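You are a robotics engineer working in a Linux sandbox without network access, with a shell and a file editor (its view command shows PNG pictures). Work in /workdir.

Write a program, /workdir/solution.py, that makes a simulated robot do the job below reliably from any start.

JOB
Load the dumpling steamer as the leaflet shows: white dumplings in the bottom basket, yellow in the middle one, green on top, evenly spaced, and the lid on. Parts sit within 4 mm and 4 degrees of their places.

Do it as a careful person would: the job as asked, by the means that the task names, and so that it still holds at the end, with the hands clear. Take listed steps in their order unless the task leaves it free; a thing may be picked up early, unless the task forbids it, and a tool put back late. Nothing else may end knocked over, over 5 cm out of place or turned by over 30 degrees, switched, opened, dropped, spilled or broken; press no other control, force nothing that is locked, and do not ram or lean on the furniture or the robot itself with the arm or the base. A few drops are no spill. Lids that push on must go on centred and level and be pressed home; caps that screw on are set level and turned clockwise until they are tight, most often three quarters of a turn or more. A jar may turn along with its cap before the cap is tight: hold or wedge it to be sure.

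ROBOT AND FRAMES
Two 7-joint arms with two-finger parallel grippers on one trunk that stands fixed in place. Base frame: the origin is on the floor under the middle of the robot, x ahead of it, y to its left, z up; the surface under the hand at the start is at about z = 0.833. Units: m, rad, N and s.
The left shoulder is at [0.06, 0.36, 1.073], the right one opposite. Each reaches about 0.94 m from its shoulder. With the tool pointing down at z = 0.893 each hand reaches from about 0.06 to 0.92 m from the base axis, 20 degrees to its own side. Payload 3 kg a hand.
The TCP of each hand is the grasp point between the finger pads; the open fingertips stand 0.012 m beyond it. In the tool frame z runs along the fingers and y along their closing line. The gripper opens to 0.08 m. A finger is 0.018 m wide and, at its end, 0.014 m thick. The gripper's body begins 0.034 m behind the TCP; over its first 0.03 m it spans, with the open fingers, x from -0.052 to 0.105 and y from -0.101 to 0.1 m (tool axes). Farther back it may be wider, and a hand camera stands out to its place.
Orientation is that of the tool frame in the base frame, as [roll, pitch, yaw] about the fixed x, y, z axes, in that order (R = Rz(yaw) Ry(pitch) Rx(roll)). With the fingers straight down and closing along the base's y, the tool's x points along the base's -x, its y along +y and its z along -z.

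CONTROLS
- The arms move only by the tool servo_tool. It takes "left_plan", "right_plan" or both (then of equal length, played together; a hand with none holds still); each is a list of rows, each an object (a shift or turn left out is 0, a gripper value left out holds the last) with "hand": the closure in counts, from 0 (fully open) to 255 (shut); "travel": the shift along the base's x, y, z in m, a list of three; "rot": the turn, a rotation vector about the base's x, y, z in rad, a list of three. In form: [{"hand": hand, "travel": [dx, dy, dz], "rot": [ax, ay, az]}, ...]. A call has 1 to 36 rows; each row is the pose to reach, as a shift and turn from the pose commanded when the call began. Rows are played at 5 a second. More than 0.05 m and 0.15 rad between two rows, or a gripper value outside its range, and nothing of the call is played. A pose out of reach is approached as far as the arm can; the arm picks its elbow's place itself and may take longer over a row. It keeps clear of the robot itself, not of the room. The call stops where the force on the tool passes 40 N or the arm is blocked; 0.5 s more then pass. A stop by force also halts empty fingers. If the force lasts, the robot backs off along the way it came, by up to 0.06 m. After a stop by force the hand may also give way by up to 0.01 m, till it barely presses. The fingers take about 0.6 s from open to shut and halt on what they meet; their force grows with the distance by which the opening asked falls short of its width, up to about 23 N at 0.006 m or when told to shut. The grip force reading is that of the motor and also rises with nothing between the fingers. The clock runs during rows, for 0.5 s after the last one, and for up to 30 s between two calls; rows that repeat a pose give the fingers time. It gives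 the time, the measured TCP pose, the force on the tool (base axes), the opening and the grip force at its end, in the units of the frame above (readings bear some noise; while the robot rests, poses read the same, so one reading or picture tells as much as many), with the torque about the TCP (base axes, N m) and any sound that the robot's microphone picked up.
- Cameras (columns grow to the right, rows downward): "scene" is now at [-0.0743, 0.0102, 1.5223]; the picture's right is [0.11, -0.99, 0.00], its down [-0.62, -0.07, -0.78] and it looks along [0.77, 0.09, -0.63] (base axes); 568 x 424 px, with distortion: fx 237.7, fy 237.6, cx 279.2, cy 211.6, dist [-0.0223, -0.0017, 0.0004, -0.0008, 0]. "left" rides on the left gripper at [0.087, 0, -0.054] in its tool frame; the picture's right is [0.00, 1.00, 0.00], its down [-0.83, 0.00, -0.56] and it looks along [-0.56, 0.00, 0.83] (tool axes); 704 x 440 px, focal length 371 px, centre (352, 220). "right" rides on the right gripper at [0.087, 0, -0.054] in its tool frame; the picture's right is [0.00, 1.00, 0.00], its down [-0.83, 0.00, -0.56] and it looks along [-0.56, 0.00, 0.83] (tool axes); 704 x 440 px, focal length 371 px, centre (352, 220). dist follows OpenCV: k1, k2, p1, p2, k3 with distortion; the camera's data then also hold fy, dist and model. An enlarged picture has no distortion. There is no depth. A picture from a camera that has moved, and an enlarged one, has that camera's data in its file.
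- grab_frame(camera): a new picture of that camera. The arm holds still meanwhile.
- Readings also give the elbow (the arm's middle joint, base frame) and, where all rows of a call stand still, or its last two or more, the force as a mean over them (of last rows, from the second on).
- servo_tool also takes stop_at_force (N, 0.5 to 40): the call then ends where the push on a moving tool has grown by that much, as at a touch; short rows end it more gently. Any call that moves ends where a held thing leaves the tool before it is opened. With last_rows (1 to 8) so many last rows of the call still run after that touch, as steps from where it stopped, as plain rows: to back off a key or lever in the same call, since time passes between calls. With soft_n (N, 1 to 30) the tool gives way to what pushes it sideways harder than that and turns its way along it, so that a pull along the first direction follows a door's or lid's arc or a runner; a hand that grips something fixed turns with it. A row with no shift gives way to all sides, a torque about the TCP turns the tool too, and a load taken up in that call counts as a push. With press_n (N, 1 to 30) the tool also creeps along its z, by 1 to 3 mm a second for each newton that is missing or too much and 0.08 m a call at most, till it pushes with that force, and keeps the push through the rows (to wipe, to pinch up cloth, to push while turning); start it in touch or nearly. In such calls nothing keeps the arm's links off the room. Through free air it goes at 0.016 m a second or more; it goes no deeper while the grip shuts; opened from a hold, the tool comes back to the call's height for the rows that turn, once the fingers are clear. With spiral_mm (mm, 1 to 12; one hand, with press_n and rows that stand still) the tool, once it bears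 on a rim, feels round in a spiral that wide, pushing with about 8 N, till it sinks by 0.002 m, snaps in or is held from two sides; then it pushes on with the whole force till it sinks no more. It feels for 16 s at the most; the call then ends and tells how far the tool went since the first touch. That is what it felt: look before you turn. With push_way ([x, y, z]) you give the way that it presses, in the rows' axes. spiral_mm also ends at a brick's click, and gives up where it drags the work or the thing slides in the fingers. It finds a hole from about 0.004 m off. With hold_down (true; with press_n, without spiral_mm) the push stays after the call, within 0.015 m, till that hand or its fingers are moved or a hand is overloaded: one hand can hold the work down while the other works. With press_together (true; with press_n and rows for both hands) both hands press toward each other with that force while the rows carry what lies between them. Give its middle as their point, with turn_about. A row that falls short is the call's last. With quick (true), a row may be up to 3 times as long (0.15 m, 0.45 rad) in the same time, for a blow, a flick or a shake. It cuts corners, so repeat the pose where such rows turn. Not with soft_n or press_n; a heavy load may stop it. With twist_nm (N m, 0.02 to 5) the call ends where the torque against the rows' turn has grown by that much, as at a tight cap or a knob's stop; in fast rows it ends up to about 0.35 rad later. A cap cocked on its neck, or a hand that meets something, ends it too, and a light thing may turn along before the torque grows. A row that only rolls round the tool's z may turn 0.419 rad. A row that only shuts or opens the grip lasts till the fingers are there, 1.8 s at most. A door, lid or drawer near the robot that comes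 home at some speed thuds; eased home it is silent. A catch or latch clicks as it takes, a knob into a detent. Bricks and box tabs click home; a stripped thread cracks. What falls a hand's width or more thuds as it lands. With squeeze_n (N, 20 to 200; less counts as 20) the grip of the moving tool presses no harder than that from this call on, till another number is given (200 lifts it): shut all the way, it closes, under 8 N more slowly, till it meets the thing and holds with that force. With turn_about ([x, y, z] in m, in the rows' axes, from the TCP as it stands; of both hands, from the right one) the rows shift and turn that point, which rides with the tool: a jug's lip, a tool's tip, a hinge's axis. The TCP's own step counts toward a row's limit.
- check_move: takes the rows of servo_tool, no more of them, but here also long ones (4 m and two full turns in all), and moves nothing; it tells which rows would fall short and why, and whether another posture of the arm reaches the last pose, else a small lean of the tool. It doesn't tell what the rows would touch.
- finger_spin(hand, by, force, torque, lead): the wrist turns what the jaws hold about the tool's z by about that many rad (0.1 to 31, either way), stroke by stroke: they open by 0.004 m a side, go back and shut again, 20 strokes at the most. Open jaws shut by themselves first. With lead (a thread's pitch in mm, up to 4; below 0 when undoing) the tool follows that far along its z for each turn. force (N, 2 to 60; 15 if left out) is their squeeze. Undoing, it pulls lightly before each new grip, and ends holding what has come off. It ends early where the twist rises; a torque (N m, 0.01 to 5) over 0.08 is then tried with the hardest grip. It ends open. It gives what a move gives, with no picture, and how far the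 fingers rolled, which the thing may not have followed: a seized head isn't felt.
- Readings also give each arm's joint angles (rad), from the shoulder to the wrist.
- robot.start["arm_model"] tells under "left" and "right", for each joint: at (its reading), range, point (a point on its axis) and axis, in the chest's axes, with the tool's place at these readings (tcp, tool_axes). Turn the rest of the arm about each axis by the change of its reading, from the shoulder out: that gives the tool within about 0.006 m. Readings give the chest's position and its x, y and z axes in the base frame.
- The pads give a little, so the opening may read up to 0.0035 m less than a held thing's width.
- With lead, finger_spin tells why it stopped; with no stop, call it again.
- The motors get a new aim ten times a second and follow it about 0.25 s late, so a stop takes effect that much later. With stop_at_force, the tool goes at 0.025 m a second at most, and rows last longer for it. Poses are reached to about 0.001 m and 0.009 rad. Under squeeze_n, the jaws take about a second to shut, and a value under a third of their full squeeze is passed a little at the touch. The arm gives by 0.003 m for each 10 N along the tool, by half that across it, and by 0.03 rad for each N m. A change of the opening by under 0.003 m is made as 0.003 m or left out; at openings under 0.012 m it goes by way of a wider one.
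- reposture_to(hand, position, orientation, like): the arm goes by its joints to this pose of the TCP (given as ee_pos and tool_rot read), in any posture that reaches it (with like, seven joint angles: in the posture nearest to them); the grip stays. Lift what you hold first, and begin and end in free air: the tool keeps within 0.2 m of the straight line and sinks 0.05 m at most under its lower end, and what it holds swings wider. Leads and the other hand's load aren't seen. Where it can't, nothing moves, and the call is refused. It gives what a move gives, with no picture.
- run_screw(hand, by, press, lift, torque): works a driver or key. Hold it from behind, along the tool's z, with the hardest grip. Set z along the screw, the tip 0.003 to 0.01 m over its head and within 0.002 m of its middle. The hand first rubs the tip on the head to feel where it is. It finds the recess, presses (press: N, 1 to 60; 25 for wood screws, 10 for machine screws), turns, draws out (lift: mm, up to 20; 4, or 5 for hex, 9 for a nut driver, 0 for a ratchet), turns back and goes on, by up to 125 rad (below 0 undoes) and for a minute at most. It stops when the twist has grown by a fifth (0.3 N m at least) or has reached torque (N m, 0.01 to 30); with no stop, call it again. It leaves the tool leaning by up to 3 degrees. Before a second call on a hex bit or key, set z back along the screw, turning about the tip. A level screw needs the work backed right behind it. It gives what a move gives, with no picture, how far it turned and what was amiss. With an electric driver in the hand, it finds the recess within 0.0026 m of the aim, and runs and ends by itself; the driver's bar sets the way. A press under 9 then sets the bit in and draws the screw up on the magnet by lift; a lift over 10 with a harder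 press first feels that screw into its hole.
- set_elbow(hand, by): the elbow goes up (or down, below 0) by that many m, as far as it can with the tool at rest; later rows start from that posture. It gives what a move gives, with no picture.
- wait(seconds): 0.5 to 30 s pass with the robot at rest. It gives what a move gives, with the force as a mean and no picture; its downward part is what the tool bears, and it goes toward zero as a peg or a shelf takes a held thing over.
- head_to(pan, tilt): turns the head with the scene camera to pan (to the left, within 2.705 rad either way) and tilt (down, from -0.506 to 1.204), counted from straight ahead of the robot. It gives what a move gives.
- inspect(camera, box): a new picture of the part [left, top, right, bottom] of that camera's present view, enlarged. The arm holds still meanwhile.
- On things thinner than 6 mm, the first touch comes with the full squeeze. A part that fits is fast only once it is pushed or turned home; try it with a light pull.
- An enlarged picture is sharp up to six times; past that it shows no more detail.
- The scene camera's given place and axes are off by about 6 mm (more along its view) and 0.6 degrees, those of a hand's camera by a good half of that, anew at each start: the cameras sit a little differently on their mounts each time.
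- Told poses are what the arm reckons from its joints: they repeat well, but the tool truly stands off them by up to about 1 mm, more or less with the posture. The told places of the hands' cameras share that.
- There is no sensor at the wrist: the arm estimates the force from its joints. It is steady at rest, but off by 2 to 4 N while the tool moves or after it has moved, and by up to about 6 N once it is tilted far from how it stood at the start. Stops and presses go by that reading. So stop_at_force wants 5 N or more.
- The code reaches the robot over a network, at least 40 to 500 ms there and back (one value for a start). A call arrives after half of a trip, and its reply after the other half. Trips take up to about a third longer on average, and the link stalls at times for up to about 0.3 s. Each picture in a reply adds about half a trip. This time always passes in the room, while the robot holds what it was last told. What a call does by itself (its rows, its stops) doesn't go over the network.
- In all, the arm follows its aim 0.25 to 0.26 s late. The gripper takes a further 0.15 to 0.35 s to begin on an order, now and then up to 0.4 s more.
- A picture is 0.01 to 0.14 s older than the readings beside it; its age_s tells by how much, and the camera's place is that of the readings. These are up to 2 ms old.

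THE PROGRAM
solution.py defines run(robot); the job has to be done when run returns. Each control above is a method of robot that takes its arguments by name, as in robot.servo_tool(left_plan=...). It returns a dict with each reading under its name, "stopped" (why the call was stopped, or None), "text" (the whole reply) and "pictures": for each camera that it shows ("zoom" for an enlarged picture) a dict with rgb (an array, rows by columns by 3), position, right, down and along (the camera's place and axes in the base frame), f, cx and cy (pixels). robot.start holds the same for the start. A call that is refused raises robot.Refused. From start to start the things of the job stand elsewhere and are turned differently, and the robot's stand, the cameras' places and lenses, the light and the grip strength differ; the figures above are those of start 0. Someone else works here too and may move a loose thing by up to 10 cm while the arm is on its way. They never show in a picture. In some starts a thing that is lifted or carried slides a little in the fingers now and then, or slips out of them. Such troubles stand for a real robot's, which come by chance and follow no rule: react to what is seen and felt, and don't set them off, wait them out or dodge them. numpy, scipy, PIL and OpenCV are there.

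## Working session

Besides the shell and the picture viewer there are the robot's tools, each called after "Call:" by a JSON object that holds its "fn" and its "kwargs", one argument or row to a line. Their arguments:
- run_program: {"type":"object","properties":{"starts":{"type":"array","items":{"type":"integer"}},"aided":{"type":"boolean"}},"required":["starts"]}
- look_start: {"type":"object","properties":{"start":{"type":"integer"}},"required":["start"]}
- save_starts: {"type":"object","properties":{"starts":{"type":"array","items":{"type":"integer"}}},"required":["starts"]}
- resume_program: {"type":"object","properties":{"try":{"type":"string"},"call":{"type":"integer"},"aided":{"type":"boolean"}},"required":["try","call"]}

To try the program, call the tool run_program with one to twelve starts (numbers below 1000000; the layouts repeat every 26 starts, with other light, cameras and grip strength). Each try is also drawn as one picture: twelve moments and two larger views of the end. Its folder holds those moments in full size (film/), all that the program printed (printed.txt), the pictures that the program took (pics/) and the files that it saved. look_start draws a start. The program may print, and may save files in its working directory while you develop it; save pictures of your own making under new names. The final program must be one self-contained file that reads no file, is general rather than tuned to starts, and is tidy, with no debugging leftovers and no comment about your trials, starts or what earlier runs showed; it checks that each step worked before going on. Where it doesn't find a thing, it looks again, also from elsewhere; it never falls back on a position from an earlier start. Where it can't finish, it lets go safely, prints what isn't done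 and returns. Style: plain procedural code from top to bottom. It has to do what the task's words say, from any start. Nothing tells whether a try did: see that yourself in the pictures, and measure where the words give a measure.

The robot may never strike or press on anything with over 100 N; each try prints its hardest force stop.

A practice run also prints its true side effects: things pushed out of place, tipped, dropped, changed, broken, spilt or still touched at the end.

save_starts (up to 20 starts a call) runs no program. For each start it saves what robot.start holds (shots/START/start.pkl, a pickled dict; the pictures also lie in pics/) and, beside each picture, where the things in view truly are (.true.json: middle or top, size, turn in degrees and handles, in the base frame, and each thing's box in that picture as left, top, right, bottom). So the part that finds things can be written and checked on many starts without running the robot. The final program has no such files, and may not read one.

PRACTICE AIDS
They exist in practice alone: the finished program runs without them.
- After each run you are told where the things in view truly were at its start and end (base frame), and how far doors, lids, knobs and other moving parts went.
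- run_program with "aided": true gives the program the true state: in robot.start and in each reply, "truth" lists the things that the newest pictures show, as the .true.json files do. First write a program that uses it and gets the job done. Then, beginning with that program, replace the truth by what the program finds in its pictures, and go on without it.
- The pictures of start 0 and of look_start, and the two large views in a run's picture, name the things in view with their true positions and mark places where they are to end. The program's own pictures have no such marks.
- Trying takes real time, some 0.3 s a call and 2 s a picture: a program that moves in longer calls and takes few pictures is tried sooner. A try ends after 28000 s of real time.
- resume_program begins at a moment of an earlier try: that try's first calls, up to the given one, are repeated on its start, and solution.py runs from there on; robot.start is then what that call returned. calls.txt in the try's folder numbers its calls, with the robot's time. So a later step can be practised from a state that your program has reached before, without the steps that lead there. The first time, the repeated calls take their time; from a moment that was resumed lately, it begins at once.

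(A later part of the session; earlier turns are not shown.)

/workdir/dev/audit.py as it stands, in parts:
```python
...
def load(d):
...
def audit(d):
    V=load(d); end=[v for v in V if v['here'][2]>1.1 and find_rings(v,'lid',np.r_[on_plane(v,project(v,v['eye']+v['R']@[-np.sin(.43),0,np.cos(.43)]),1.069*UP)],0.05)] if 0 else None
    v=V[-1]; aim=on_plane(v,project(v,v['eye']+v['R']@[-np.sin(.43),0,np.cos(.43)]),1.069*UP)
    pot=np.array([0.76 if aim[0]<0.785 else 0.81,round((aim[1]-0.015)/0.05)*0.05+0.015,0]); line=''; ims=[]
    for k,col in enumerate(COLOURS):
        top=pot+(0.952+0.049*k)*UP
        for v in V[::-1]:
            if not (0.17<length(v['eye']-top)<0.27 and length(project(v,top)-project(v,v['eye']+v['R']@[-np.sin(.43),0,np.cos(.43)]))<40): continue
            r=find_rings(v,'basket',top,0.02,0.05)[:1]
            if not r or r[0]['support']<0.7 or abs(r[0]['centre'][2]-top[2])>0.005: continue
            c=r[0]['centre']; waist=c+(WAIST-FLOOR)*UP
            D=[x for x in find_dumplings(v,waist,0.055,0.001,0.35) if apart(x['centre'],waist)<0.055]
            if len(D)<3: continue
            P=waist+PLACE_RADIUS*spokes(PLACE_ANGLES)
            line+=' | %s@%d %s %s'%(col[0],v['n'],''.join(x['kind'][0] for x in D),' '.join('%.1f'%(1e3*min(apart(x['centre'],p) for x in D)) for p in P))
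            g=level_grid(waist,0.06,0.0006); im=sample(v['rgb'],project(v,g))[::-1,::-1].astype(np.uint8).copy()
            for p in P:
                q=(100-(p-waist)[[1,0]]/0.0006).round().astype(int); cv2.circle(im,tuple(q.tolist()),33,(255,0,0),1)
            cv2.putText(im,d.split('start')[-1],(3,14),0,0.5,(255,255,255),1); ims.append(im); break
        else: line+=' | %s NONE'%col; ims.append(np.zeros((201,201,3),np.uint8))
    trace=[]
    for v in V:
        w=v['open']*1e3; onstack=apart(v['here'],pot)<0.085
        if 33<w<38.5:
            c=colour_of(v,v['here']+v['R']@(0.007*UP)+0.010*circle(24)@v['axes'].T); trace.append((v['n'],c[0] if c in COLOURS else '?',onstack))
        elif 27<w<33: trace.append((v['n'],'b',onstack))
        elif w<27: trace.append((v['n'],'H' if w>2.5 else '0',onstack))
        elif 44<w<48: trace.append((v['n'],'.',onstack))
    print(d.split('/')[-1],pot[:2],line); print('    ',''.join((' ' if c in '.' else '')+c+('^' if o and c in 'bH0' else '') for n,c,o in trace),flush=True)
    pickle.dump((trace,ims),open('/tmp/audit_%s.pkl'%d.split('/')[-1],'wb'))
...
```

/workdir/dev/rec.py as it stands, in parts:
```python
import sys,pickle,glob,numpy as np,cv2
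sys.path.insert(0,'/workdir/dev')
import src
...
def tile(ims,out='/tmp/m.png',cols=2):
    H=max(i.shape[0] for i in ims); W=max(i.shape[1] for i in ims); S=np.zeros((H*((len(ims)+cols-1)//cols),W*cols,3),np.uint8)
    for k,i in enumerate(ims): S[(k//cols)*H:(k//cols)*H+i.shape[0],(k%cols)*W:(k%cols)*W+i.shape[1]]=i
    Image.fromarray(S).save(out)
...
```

Call:
{"fn": "run_program", "kwargs": {
  "starts": [224,225,226,227,228,229,230,231,232,233,234,235]
}}

```text
start 224: the program ran to its end; ended at 922 s after 543 calls; force stops 0; side effects: none; picture: runs/048_start224/film.png
truly, at the start (base frame, m): bamboo basket middle [0.665, 0.28, 0.861], turned -90.0 degrees; white dumpling middle [0.641, -0.025, 0.855], turned -97.0 degrees; white dumpling middle [0.698, -0.098, 0.855], turned -57.0 degrees; white dumpling middle [0.772, -0.213, 0.852], turned -175.0 degrees; bamboo basket middle [0.84, 0.28, 0.861], turned -55.0 degrees; yellow dumpling middle [0.633, -0.09, 0.855], turned -97.0 degrees; yellow dumpling middle [0.69, -0.164, 0.855], turned -57.0 degrees; yellow dumpling middle [0.772, -0.041, 0.855], turned -17.0 degrees; bamboo basket middle [0.782, 0.437, 0.861], turned -22.0 degrees; green dumpling middle [0.625, -0.156, 0.855], turned -97.0 degrees; green dumpling middle [0.706, -0.033, 0.855], turned -57.0 degrees; green dumpling middle [0.764, -0.106, 0.855], turned -17.0 degrees; bamboo lid middle [0.922, -0.151, 0.854], turned -159.0 degrees; steamer pot middle [0.76, 0.115, 0.868], turned 0.0 degrees; dumpling board middle [0.698, -0.098, 0.837], turned -97.0 degrees
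truly, at the end (base frame, m): bamboo basket middle [0.76, 0.115, 0.924], turned -1.0 degrees; bamboo basket middle [0.761, 0.116, 0.973], turned -1.0 degrees; bamboo basket middle [0.76, 0.116, 1.022], turned -1.0 degrees; bamboo lid middle [0.76, 0.118, 1.064], turned 180.0 degrees
truly, parts that move: middle fridge door turns from 0 (shut) to 105 (open) degrees: 0 at the start, 0 to 0 on the way, 0 at the end
The steamer is loaded.

start 225: the program ran to its end; ended at 845 s after 453 calls; force stops 0; side effects: none; picture: runs/048_start225/film.png
truly, at the start (base frame, m): bamboo basket middle [0.665, 0.18, 0.861], turned -90.0 degrees; white dumpling middle [0.59, -0.156, 0.855], turned -25.0 degrees; white dumpling middle [0.673, -0.237, 0.855], turned -52.0 degrees; white dumpling middle [0.756, -0.35, 0.851], turned 152.0 degrees; bamboo basket middle [0.859, 0.183, 0.861], turned -72.0 degrees; yellow dumpling middle [0.598, -0.245, 0.855], turned 26.0 degrees; yellow dumpling middle [0.67, -0.303, 0.855], turned -52.0 degrees; yellow dumpling middle [0.741, -0.174, 0.855], turned -12.0 degrees; bamboo basket middle [0.752, 0.333, 0.861], turned -20.0 degrees; green dumpling middle [0.604, -0.301, 0.855], turned -92.0 degrees; green dumpling middle [0.675, -0.171, 0.855], turned -52.0 degrees; green dumpling middle [0.739, -0.24, 0.855], turned -12.0 degrees; bamboo lid middle [0.871, -0.169, 0.854], turned -82.0 degrees; steamer pot middle [0.76, 0.015, 0.868], turned 0.0 degrees; dumpling board middle [0.673, -0.237, 0.837], turned -92.0 degrees
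truly, at the end (base frame, m): bamboo basket middle [0.76, 0.015, 0.924], turned 1.0 degrees; bamboo basket middle [0.761, 0.014, 0.973], turned 0.0 degrees; yellow dumpling middle [0.79, -0.003, 0.97], turned 52.0 degrees; yellow dumpling middle [0.76, 0.048, 0.97], turned 67.0 degrees; bamboo basket middle [0.76, 0.014, 1.022], turned 0.0 degrees; green dumpling middle [0.73, -0.002, 1.019], turned -67.0 degrees; green dumpling middle [0.79, -0.003, 1.019], turned -37.0 degrees; green dumpling middle [0.759, 0.048, 1.019], turned 57.0 degrees; bamboo lid middle [0.76, 0.015, 1.064], turned -90.0 degrees
truly, parts that move: middle fridge door turns from 0 (shut) to 105 (open) degrees: 0 at the start, 0 to 0 on the way, 0 at the end
The steamer is loaded.

start 226: the program ran to its end; ended at 940 s after 480 calls; force stops 0; side effects: none; picture: runs/048_start226/film.png
truly, at the start (base frame, m): bamboo basket middle [0.665, 0.23, 0.861], turned -90.0 degrees; white dumpling middle [0.636, -0.073, 0.855], turned -91.0 degrees; white dumpling middle [0.701, -0.14, 0.855], turned -51.0 degrees; white dumpling middle [0.785, -0.288, 0.847], turned -152.0 degrees; bamboo basket middle [0.84, 0.23, 0.861], turned -55.0 degrees; yellow dumpling middle [0.635, -0.139, 0.855], turned -91.0 degrees; yellow dumpling middle [0.701, -0.206, 0.855], turned -51.0 degrees; yellow dumpling middle [0.768, -0.074, 0.855], turned -11.0 degrees; bamboo basket middle [0.752, 0.383, 0.861], turned -20.0 degrees; green dumpling middle [0.635, -0.205, 0.855], turned -91.0 degrees; green dumpling middle [0.702, -0.074, 0.855], turned -51.0 degrees; green dumpling middle [0.767, -0.14, 0.855], turned -11.0 degrees; bamboo lid middle [0.95, -0.194, 0.854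], turned -98.0 degrees; steamer pot middle [0.76, 0.065, 0.868], turned 0.0 degrees
truly, at the end (base frame, m): bamboo basket middle [0.759, 0.064, 0.924], turned 1.0 degrees; white dumpling middle [0.789, 0.048, 0.921], turned -40.0 degrees; bamboo basket middle [0.76, 0.065, 0.973], turned 1.0 degrees; yellow dumpling middle [0.789, 0.047, 0.97], turned -81.0 degrees; yellow dumpling middle [0.76, 0.099, 0.97], turned -100.0 degrees; bamboo basket middle [0.76, 0.065, 1.022], turned 0.0 degrees; green dumpling middle [0.789, 0.047, 1.019], turned -75.0 degrees; green dumpling middle [0.731, 0.048, 1.019], turned 129.0 degrees; green dumpling middle [0.76, 0.099, 1.019], turned -56.0 degrees; bamboo lid middle [0.759, 0.065, 1.064], turned -89.0 degrees
The steamer is loaded.

start 227: the program ran to its end; ended at 1019 s after 567 calls; force stops 0; side effects: none; picture: runs/048_start227/film.png
truly, at the start (base frame, m): bamboo basket middle [0.715, 0.28, 0.861], turned -90.0 degrees; white dumpling middle [0.63, -0.057, 0.852], turned 154.0 degrees; white dumpling middle [0.733, -0.146, 0.855], turned -51.0 degrees; white dumpling middle [0.798, -0.213, 0.855], turned -11.0 degrees; bamboo basket middle [0.89, 0.28, 0.861], turned -55.0 degrees; yellow dumpling middle [0.667, -0.145, 0.855], turned -91.0 degrees; yellow dumpling middle [0.732, -0.212, 0.855], turned -51.0 degrees; yellow dumpling middle [0.8, -0.081, 0.855], turned -11.0 degrees; bamboo basket middle [0.804, 0.434, 0.861], turned -17.0 degrees; green dumpling middle [0.666, -0.211, 0.855], turned -91.0 degrees; green dumpling middle [0.734, -0.08, 0.855], turned -51.0 degrees; green dumpling middle [0.799, -0.147, 0.855], turned -11.0 degrees; bamboo lid middle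 [0.946, -0.127, 0.854], turned -86.0 degrees; dumpling board middle [0.733, -0.146, 0.837], turned -91.0 degrees; steamer pot middle [0.81, 0.115, 0.868], turned 0.0 degrees
truly, at the end (base frame, m): bamboo basket middle [0.81, 0.113, 0.924], turned 0.0 degrees; white dumpling middle [0.839, 0.096, 0.921], turned -46.0 degrees; bamboo basket middle [0.81, 0.113, 0.973], turned 0.0 degrees; yellow dumpling middle [0.839, 0.096, 0.97], turned -56.0 degrees; yellow dumpling middle [0.81, 0.148, 0.97], turned -91.0 degrees; bamboo basket middle [0.81, 0.114, 1.022], turned -1.0 degrees; green dumpling middle [0.839, 0.096, 1.019], turned -75.0 degrees; green dumpling middle [0.78, 0.096, 1.019], turned -166.0 degrees; green dumpling middle [0.809, 0.147, 1.019], turned -62.0 degrees; bamboo lid middle [0.811, 0.114, 1.064], turned -90.0 degrees
truly, parts that move: middle fridge door turns from 0 (shut) to 105 (open) degrees: 0 at the start, 0 to 0 on the way, 0 at the end
The steamer is loaded.

start 228: the program ran to its end; ended at 846 s after 428 calls; force stops 0; side effects: none; picture: runs/048_start228/film.png
truly, at the start (base frame, m): bamboo basket middle [0.665, 0.23, 0.861], turned -90.0 degrees; white dumpling middle [0.612, -0.111, 0.855], turned -78.0 degrees; white dumpling middle [0.691, -0.162, 0.855], turned -38.0 degrees; white dumpling middle [0.769, -0.212, 0.855], turned 2.0 degrees; bamboo basket middle [0.84, 0.23, 0.861], turned -55.0 degrees; yellow dumpling middle [0.626, -0.176, 0.855], turned -78.0 degrees; yellow dumpling middle [0.705, -0.226, 0.855], turned -38.0 degrees; yellow dumpling middle [0.741, -0.083, 0.855], turned 2.0 degrees; bamboo basket middle [0.726, 0.392, 0.861], turned -20.0 degrees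; green dumpling middle [0.64, -0.24, 0.855], turned -78.0 degrees; green dumpling middle [0.677, -0.097, 0.855], turned -38.0 degrees; green dumpling middle [0.755, -0.148, 0.855], turned 2.0 degrees; bamboo lid middle [0.918, -0.224, 0.854], turned 10.0 degrees; steamer pot middle [0.76, 0.065, 0.868], turned 0.0 degrees; dumpling board middle [0.691, -0.162, 0.837], turned -78.0 degrees
truly, at the end (base frame, m): bamboo basket middle [0.759, 0.065, 0.924], turned -2.0 degrees; white dumpling middle [0.788, 0.048, 0.921], turned -23.0 degrees; bamboo basket middle [0.759, 0.065, 0.973], turned 1.0 degrees; yellow dumpling middle [0.788, 0.048, 0.97], turned -63.0 degrees; yellow dumpling middle [0.76, 0.099, 0.97], turned 63.0 degrees; bamboo basket middle [0.759, 0.066, 1.022], turned 0.0 degrees; green dumpling middle [0.789, 0.049, 1.019], turned -58.0 degrees; green dumpling middle [0.759, 0.1, 1.019], turned -63.0 degrees; green dumpling middle [0.729, 0.049, 1.019], turned 82.0 degrees; bamboo lid middle [0.759, 0.065, 1.064], turned 0.0 degrees
truly, parts that move: middle fridge door turns from 0 (shut) to 105 (open) degrees: 0 at the start, 0 to 0 on the way, 0 at the end
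The steamer is loaded.

start 229: the program ran to its end; ended at 788 s after 423 calls; force stops 0; side effects: none; picture: runs/048_start229/film.png
truly, at the start (base frame, m): bamboo basket middle [0.665, 0.23, 0.861], turned -90.0 degrees; white dumpling middle [0.606, -0.061, 0.855], turned -32.0 degrees; white dumpling middle [0.676, -0.135, 0.855], turned -54.0 degrees; white dumpling middle [0.738, -0.205, 0.855], turned -14.0 degrees; bamboo basket middle [0.84, 0.23, 0.861], turned -55.0 degrees; yellow dumpling middle [0.611, -0.131, 0.855], turned -94.0 degrees; yellow dumpling middle [0.672, -0.201, 0.855], turned -54.0 degrees; yellow dumpling middle [0.747, -0.074, 0.855], turned -14.0 degrees; bamboo basket middle [0.759, 0.391, 0.861], turned -20.0 degrees; green dumpling middle [0.606, -0.196, 0.855], turned -94.0 degrees; green dumpling middle [0.681, -0.069, 0.855], turned -54.0 degrees; green dumpling middle [0.742, -0.14, 0.855], turned -14.0 degrees; bamboo lid middle [0.952, -0.136, 0.854], turned 94.0 degrees; steamer pot middle [0.76, 0.065, 0.868], turned 0.0 degrees; dumpling board middle [0.676, -0.135, 0.837], turned -94.0 degrees
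truly, at the end (base frame, m): bamboo basket middle [0.759, 0.065, 0.924], turned -1.0 degrees; bamboo basket middle [0.759, 0.065, 0.973], turned 1.0 degrees; yellow dumpling middle [0.76, 0.098, 0.97], turned -144.0 degrees; yellow dumpling middle [0.731, 0.048, 0.97], turned -34.0 degrees; bamboo basket middle [0.76, 0.065, 1.022], turned -1.0 degrees; green dumpling middle [0.731, 0.048, 1.019], turned 88.0 degrees; green dumpling middle [0.76, 0.1, 1.019], turned 101.0 degrees; bamboo lid middle [0.761, 0.064, 1.064], turned 90.0 degrees
truly, parts that move: middle fridge door turns from 0 (shut) to 105 (open) degrees: 0 at the start, 0 to 0 on the way, 0 at the end
The steamer is loaded.

start 230: the program ran to its end; ended at 779 s after 432 calls; force stops 0; side effects: none; picture: runs/048_start230/film.png
truly, at the start (base frame, m): bamboo basket middle [0.665, 0.23, 0.861], turned -90.0 degrees; white dumpling middle [0.589, -0.085, 0.851], turned -138.0 degrees; white dumpling middle [0.684, -0.186, 0.855], turned -57.0 degrees; white dumpling middle [0.741, -0.26, 0.855], turned -17.0 degrees; bamboo basket middle [0.84, 0.23, 0.861], turned -55.0 degrees; yellow dumpling middle [0.618, -0.178, 0.855], turned -97.0 degrees; yellow dumpling middle [0.675, -0.252, 0.855], turned -57.0 degrees; yellow dumpling middle [0.758, -0.129, 0.855], turned -17.0 degrees; bamboo basket middle [0.777, 0.376, 0.861], turned -11.0 degrees; green dumpling middle [0.61, -0.243, 0.855], turned -97.0 degrees; green dumpling middle [0.692, -0.121, 0.855], turned -57.0 degrees; green dumpling middle [0.749, -0.195, 0.855], turned -17.0 degrees; bamboo lid middle [0.889, -0.179, 0.854], turned 171.0 degrees; dumpling board middle [0.684, -0.186,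 0.837], turned -97.0 degrees; steamer pot middle [0.76, 0.065, 0.868], turned 0.0 degrees
truly, at the end (base frame, m): bamboo basket middle [0.759, 0.065, 0.924], turned 0.0 degrees; bamboo basket middle [0.76, 0.064, 0.973], turned 1.0 degrees; yellow dumpling middle [0.789, 0.048, 0.97], turned -82.0 degrees; yellow dumpling middle [0.731, 0.047, 0.97], turned -37.0 degrees; yellow dumpling middle [0.76, 0.099, 0.97], turned -2.0 degrees; bamboo basket middle [0.759, 0.065, 1.022], turned -1.0 degrees; green dumpling middle [0.759, 0.099, 1.019], turned 12.0 degrees; green dumpling middle [0.789, 0.047, 1.019], turned -52.0 degrees; green dumpling middle [0.73, 0.047, 1.019], turned -2.0 degrees; bamboo lid middle [0.76, 0.064, 1.064], turned -180.0 degrees
truly, parts that move: middle fridge door turns from 0 (shut) to 105 (open) degrees: 0 at the start, 0 to 0 on the way, 0 at the end
The steamer is loaded.

start 231: the program ran to its end; ended at 959 s after 431 calls; force stops 0; side effects: none; picture: runs/048_start231/film.png
truly, at the start (base frame, m): bamboo basket middle [0.665, 0.23, 0.861], turned -90.0 degrees; white dumpling middle [0.622, -0.064, 0.855], turned -98.0 degrees; white dumpling middle [0.679, -0.138, 0.855], turned -58.0 degrees; white dumpling middle [0.735, -0.212, 0.855], turned -18.0 degrees; bamboo basket middle [0.84, 0.23, 0.861], turned -55.0 degrees; yellow dumpling middle [0.613, -0.13, 0.855], turned -98.0 degrees; yellow dumpling middle [0.67, -0.204, 0.855], turned -58.0 degrees; yellow dumpling middle [0.753, -0.081, 0.855], turned -18.0 degrees; bamboo basket middle [0.74, 0.386, 0.861], turned -21.0 degrees; green dumpling middle [0.604, -0.195, 0.855], turned -98.0 degrees; green dumpling middle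 [0.687, -0.073, 0.855], turned -58.0 degrees; green dumpling middle [0.744, -0.147, 0.855], turned -18.0 degrees; bamboo lid middle [0.898, -0.183, 0.854], turned -6.0 degrees; steamer pot middle [0.76, 0.065, 0.868], turned 0.0 degrees; dumpling board middle [0.679, -0.138, 0.837], turned -98.0 degrees
truly, at the end (base frame, m): bamboo basket middle [0.761, 0.065, 0.924], turned 1.0 degrees; bamboo basket middle [0.759, 0.065, 0.973], turned 1.0 degrees; yellow dumpling middle [0.759, 0.098, 0.97], turned -148.0 degrees; yellow dumpling middle [0.788, 0.049, 0.97], turned -37.0 degrees; bamboo basket middle [0.759, 0.066, 1.022], turned -1.0 degrees; green dumpling middle [0.789, 0.048, 1.019], turned -83.0 degrees; green dumpling middle [0.73, 0.049, 1.019], turned 41.0 degrees; green dumpling middle [0.759, 0.1, 1.019], turned -27.0 degrees; bamboo lid middle [0.76, 0.066, 1.064], turned 0.0 degrees
The steamer is loaded.

start 232: the program ran to its end; ended at 799 s after 405 calls; force stops 0; side effects: none; picture: runs/048_start232/film.png
truly, at the start (base frame, m): bamboo basket middle [0.665, 0.13, 0.861], turned -90.0 degrees; white dumpling middle [0.593, -0.178, 0.851], turned -36.0 degrees; white dumpling middle [0.69, -0.276, 0.855], turned -56.0 degrees; white dumpling middle [0.825, -0.351, 0.847], turned -168.0 degrees; bamboo basket middle [0.84, 0.13, 0.861], turned -55.0 degrees; yellow dumpling middle [0.625, -0.269, 0.855], turned -96.0 degrees; yellow dumpling middle [0.683, -0.342, 0.855], turned -56.0 degrees; yellow dumpling middle [0.763, -0.217, 0.855], turned -16.0 degrees; bamboo basket middle [0.749, 0.287, 0.861], turned -20.0 degrees; green dumpling middle [0.618, -0.335, 0.855], turned -96.0 degrees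; green dumpling middle [0.697, -0.211, 0.855], turned -56.0 degrees; green dumpling middle [0.756, -0.283, 0.855], turned -16.0 degrees; bamboo lid middle [0.94, -0.322, 0.854], turned 0.0 degrees; dumpling board middle [0.69, -0.276, 0.837], turned -96.0 degrees
truly, at the end (base frame, m): bamboo basket middle [0.76, -0.035, 0.924], turned 1.0 degrees; bamboo basket middle [0.759, -0.035, 0.973], turned 1.0 degrees; yellow dumpling middle [0.73, -0.053, 0.97], turned -76.0 degrees; yellow dumpling middle [0.759, -0.002, 0.97], turned 34.0 degrees; yellow dumpling middle [0.789, -0.051, 0.97], turned -71.0 degrees; bamboo basket middle [0.76, -0.035, 1.022], turned 0.0 degrees; green dumpling middle [0.731, -0.053, 1.019], turned -70.0 degrees; green dumpling middle [0.789, -0.051, 1.019], turned -96.0 degrees; green dumpling middle [0.76, -0.002, 1.019], turned 64.0 degrees; bamboo lid middle [0.759, -0.036, 1.064], turned 1.0 degrees
truly, parts that move: middle fridge door turns from 0 (shut) to 105 (open) degrees: 0 at the start, 0 to 0 on the way, 0 at the end
The steamer is loaded.

start 233: the program ran to its end; ended at 838 s after 448 calls; force stops 0; side effects: none; picture: runs/048_start233/film.png
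truly, at the start (base frame, m): bamboo basket middle [0.665, 0.18, 0.861], turned -90.0 degrees; white dumpling middle [0.642, -0.166, 0.855], turned -88.0 degrees; white dumpling middle [0.71, -0.23, 0.855], turned -48.0 degrees; white dumpling middle [0.778, -0.294, 0.855], turned -8.0 degrees; bamboo basket middle [0.84, 0.18, 0.861], turned -55.0 degrees; yellow dumpling middle [0.644, -0.232, 0.855], turned -88.0 degrees; yellow dumpling middle [0.712, -0.296, 0.855], turned -48.0 degrees; yellow dumpling middle [0.774, -0.162, 0.855], turned -8.0 degrees; bamboo basket middle [0.752, 0.333, 0.861], turned -20.0 degrees; green dumpling middle [0.648, -0.288, 0.855], turned 27.0 degrees; green dumpling middle [0.708, -0.164, 0.855], turned -48.0 degrees; green dumpling middle [0.776, -0.228, 0.855], turned -8.0 degrees; bamboo lid middle [0.919, -0.286, 0.854], turned 168.0 degrees; steamer pot middle [0.76, 0.015, 0.868], turned 0.0 degrees
truly, at the end (base frame, m): bamboo basket middle [0.762, 0.014, 0.924], turned 2.0 degrees; bamboo basket middle [0.761, 0.014, 0.973], turned 0.0 degrees; yellow dumpling middle [0.791, -0.003, 0.97], turned -68.0 degrees; yellow dumpling middle [0.761, 0.049, 0.97], turned 52.0 degrees; bamboo basket middle [0.762, 0.015, 1.022], turned 2.0 degrees; green dumpling middle [0.732, -0.002, 1.019], turned 52.0 degrees; green dumpling middle [0.791, -0.002, 1.019], turned -49.0 degrees; green dumpling middle [0.761, 0.047, 1.019], turned 62.0 degrees; bamboo lid middle [0.76, 0.015, 1.064], turned -179.0 degrees
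truly, parts that move: middle fridge door turns from 0 (shut) to 105 (open) degrees: 0 at the start, 0 to 0 on the way, 0 at the end
The steamer is loaded.

start 234: the program ran to its end; ended at 838 s after 439 calls; force stops 0; side effects: none; picture: runs/048_start234/film.png
truly, at the start (base frame, m): bamboo basket middle [0.665, 0.23, 0.861], turned -90.0 degrees; white dumpling middle [0.625, 0.011, 0.847], turned 100.0 degrees; white dumpling middle [0.666, -0.122, 0.855], turned -50.0 degrees; white dumpling middle [0.732, -0.188, 0.855], turned -10.0 degrees; bamboo basket middle [0.84, 0.23, 0.861], turned -55.0 degrees; yellow dumpling middle [0.6, -0.122, 0.855], turned -90.0 degrees; yellow dumpling middle [0.666, -0.188, 0.855], turned -50.0 degrees; yellow dumpling middle [0.732, -0.056, 0.855], turned -10.0 degrees; bamboo basket middle [0.743, 0.385, 0.861], turned -22.0 degrees; green dumpling middle [0.6, -0.188, 0.855], turned -90.0 degrees; green dumpling middle [0.666, -0.056, 0.855], turned -50.0 degrees; green dumpling middle [0.732, -0.122, 0.855], turned -10.0 degrees; bamboo lid middle [0.912, -0.176, 0.854], turned 155.0 degrees; dumpling board middle [0.666, -0.122, 0.837], turned -90.0 degrees; steamer pot middle [0.76, 0.065, 0.868], turned 0.0 degrees
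truly, at the end (base frame, m): bamboo basket middle [0.759, 0.065, 0.924], turned 0.0 degrees; white dumpling middle [0.788, 0.047, 0.921], turned -39.0 degrees; bamboo basket middle [0.758, 0.063, 0.973], turned 1.0 degrees; yellow dumpling middle [0.758, 0.098, 0.97], turned 60.0 degrees; yellow dumpling middle [0.788, 0.047, 0.97], turned -80.0 degrees; bamboo basket middle [0.758, 0.063, 1.022], turned 0.0 degrees; green dumpling middle [0.73, 0.046, 1.019], turned -54.0 degrees; green dumpling middle [0.758, 0.098, 1.019], turned -55.0 degrees; green dumpling middle [0.787, 0.047, 1.019], turned 15.0 degrees; bamboo lid middle [0.759, 0.064, 1.064], turned -180.0 degrees
truly, parts that move: middle fridge door turns from 0 (shut) to 105 (open) degrees: 0 at the start, 0 to 0 on the way, 0 at the end
The steamer is loaded.

start 235: the program ran to its end; ended at 827 s after 423 calls; force stops 0; side effects: none; picture: runs/048_start235/film.png
truly, at the start (base frame, m): bamboo basket middle [0.66, 0.176, 0.861], turned -89.0 degrees; white dumpling middle [0.61, -0.151, 0.847], turned -148.0 degrees; white dumpling middle [0.751, -0.195, 0.855], turned -53.0 degrees; white dumpling middle [0.783, -0.343, 0.847], turned 64.0 degrees; bamboo basket middle [0.84, 0.18, 0.861], turned -55.0 degrees; yellow dumpling middle [0.685, -0.192, 0.855], turned -93.0 degrees; yellow dumpling middle [0.748, -0.261, 0.855], turned -53.0 degrees; yellow dumpling middle [0.82, -0.133, 0.855], turned -13.0 degrees; bamboo basket middle [0.752, 0.333, 0.861], turned -20.0 degrees; green dumpling middle [0.682, -0.258, 0.855], turned -93.0 degrees; green dumpling middle [0.754, -0.13, 0.855], turned -53.0 degrees; green dumpling middle [0.817, -0.199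, 0.855], turned -13.0 degrees; bamboo lid middle [0.966, -0.232, 0.854], turned -71.0 degrees; steamer pot middle [0.76, 0.015, 0.868], turned 0.0 degrees; dumpling board middle [0.751, -0.195, 0.837], turned -93.0 degrees
truly, at the end (base frame, m): bamboo basket middle [0.76, 0.015, 0.924], turned 0.0 degrees; bamboo basket middle [0.759, 0.015, 0.973], turned 0.0 degrees; yellow dumpling middle [0.79, -0.002, 0.97], turned -82.0 degrees; yellow dumpling middle [0.729, -0.002, 0.97], turned -33.0 degrees; yellow dumpling middle [0.759, 0.049, 0.97], turned 12.0 degrees; bamboo basket middle [0.759, 0.014, 1.022], turned 0.0 degrees; green dumpling middle [0.79, -0.002, 1.019], turned 58.0 degrees; green dumpling middle [0.76, 0.049, 1.019], turned -19.0 degrees; green dumpling middle [0.731, -0.002, 1.019], turned 7.0 degrees; bamboo lid middle [0.76, 0.014, 1.064], turned -90.0 degrees
The steamer is loaded.
```

```bash
cd /workdir && export OMP_NUM_THREADS=1 OPENBLAS_NUM_THREADS=1; sed -i "s/top,0.02,0.05)/top,0.02)/" dev/audit.py; ls -d runs/048_start* | xargs -P3 -n1 python dev/audit.py | cut -c1-200; cat dev/trace.py | head -30
```

```text
Shell command timed out.
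Tool interaction exceeded 880.0 seconds.
```

```bash

```

```text
(no output)
```

```bash
cd /workdir; uptime; nproc; free -g | head -2; ps aux --sort=-%cpu | head -5 | cut -c1-160; ls /tmp/audit_048* 2>/dev/null | wc -l; cmp solution.py dev/src_v8.py && echo same
```

```text
 07:21:17 up 13:41,  0 users,  load average: 4.39, 5.19, 3.88
2
               total        used        free      shared  buff/cache   available
Mem:               3           0           3           0           0           3
USER       PID %CPU %MEM    VSZ   RSS TTY      STAT START   TIME COMMAND
root        51  1.3  0.0      0     0 ?        S    Jan01  11:26 [kswapd0]
root         1  0.3  0.3  67600 13380 ?        S<Ll Jan01   3:15 /process_api --firecracker-init --addr 0.0.0.0:2024 --max-ws-buffer-size 32768 --block-local-co
root     12119  0.1  0.0      0     0 ?        I    06:39   0:04 [kworker/0:2-events]
0
same
```

```bash
cd /workdir && export OMP_NUM_THREADS=1 OPENBLAS_NUM_THREADS=1; grep -c "top,0.02)" dev/audit.py; for d in runs/048_start*; do timeout 120 python dev/audit.py $d; done > /tmp/audit048.txt 2>&1 & sleep 420; cut -c1-200 /tmp/audit048.txt
```

```text
1
048_start224 [0.76  0.115]  | w@259 www 0.9 0.5 1.3 | y@430 yyy 1.1 1.2 0.6 | g@547 ggg 0.4 1.1 1.4
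     b^bH^b^b^0^b^b .www . .wwwwwb^b0^b^b^H^b^b . .yy . .yyyb^bH^b^b .g .ggg .H^H^
048_start225 [0.76  0.015]  | w@203 www 0.5 0.6 1.4 | y@325 yyy 1.3 1.6 0.6 | g@480 ggg 0.6 0.6 0.8
     b^bH^b^b . .?ww .b^bH^b^b .yyy .yyy .b^bH^b^b^H^b^b^H^b^ .gggbgg .gggH^
048_start226 [0.76  0.065]  | w@186 www 0.8 1.3 0.4 | y@360 yyy 0.5 0.4 0.4 | g@509 ggg 0.9 0.2 0.6
     b^bH^b^b . .www .wwwb^bH^b^b . . .yy .yyyb^bb^bbb^b^bH^b^b .ggg .ggg . .H^
048_start227 [0.81  0.115]  | w@236 www 0.7 0.6 0.5 | y@449 yyy 0.8 1.0 0.2 | g@598 ggg 1.4 1.5 0.5
     b^bH^b^b^H^b^b .www .w?? .ww .b^bH^b^b . . . .yyyb^bb^bbb^b^b^bH^b^b .ggg .ggg .gg .H^
048_start228 [0.76  0.065]  | w@186 www 1.1 1.4 0.4 | y@310 yyy 0.9 0.6 0.2 | g@456 ggg 0.7 0.6 1.1
     b^bH^b^b .www . .wwwb^b0^b^b . . .yyyb^bH^b^b .ggg .ggg .gg .H^
048_start229 [0.76  0.065]  | w@184 www 1.6 1.5 1.1 | y@309 yyy 0.7 0.9 0.7 | g@427 ggg 1.3 0.4 0.9
     b^bH^b^b . .ww .wwwb^bH^b^b .y .b^bH^b^b .ggg . .gggH^H^
048_start230 [0.76  0.065]  | w@186 www 1.7 1.1 1.1 | y@340 yyy 0.7 0.3 1.0 | g@457 ggg 0.3 1.3 1.2
     b^b0^b^b . .wwwb^bH^b^b . . .y .yb^bH^b^b .ggg .ggg .gggH^
048_start231 [0.76  0.065]  | w@188 www 0.7 1.3 0.5 | y@312 yyy 0.6 0.9 1.0 | g@460 ggg 1.0 0.4 1.2
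     b^bH^b^b .www . .wwwb^bH^b^b . .yyy .b^bH^b^b .ggg . .gg .gggH^
048_start232 [ 0.76  -0.035]  | w@190 www 0.5 0.9 1.6 | y@309 yyy 1.3 2.0 1.1 | g@432 ggg 0.6 0.9 1.7
     b^b0^b^ .www . .wbbb^b^bH^b^ .yyy . .ybbb^b^bH^b^ .ggg .g .gggH^
048_start233 [0.76  0.015]  | w@210 www 0.5 0.3 1.6 | y@332 yyy 0.5 1.2 1.0 | g@476 ggg 1.7 0.6 0.3
     b^bH^b^b^0^b^ .wwwb .www .b^bH^b^ .yyyb .b .yyyb^b0^b^ .b .ggg .gggH^
048_start234 [0.76  0.065]  | w@207 www 0.3 0.8 1.3 | y@329 yyy 1.2 0.8 1.2 | g@467 ggg 1.0 1.1 0.9
     b^bb^bbb^b^bH^b^b .www .www .wwwb^bH^b^b . .yyy .yyyb^bH^b^b^H^b^b .ggg . .ggH^
048_start235 [0.76  0.015]  | w@190 www 1.8 0.3 1.1 | y@314 yyy 0.4 0.6 2.4 | g@430 ggg 1.7 1.8 2.0
     b^bH^b^ .wwwb .www .b^bH^b^ .yyyb . .yyyb^b0^b^ . .ggg .gggH^H^
```

```bash
cd /workdir && export OMP_NUM_THREADS=1 OPENBLAS_NUM_THREADS=1; cat > /tmp/t6.py <<'E'
import sys,pickle,glob; sys.path.insert(0,'/workdir/dev')
from rec import *
ims=[]
for s in (226,227,234):
    tr,_=pickle.load(open('/tmp/audit_048_start%d.pkl'%s,'rb'))
    t=''.join((c.upper() if o and c=='b' else c) for n,c,o in tr); i=t.index('BbBbb')
    ns=[tr[i+k][0] for k in (1,4,5)]; print(s,[x[0] for x in tr[i:i+9]])
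    C=open('runs/048_start%d/calls.txt'%s).read().split('\n')
    for n in ns:
        f=glob.glob('runs/048_start%d/pics/%03d_*.png'%(s,n))[0]; im=np.array(Image.open(f).convert('RGB').rotate(180).resize((440,275))); cv2.putText(im,'%d:%d'%(s,n),(5,20),0,0.6,(255,0,0),2); ims.append(im)
tile(ims,cols=3)
E
python /tmp/t6.py
```

```text
226 [344, 347, 350, 354, 357, 360, 364, 367, 376]
227 [424, 428, 439, 442, 446, 449, 452, 456, 459]
234 [59, 63, 66, 71, 75, 78, 83, 87, 96]
```

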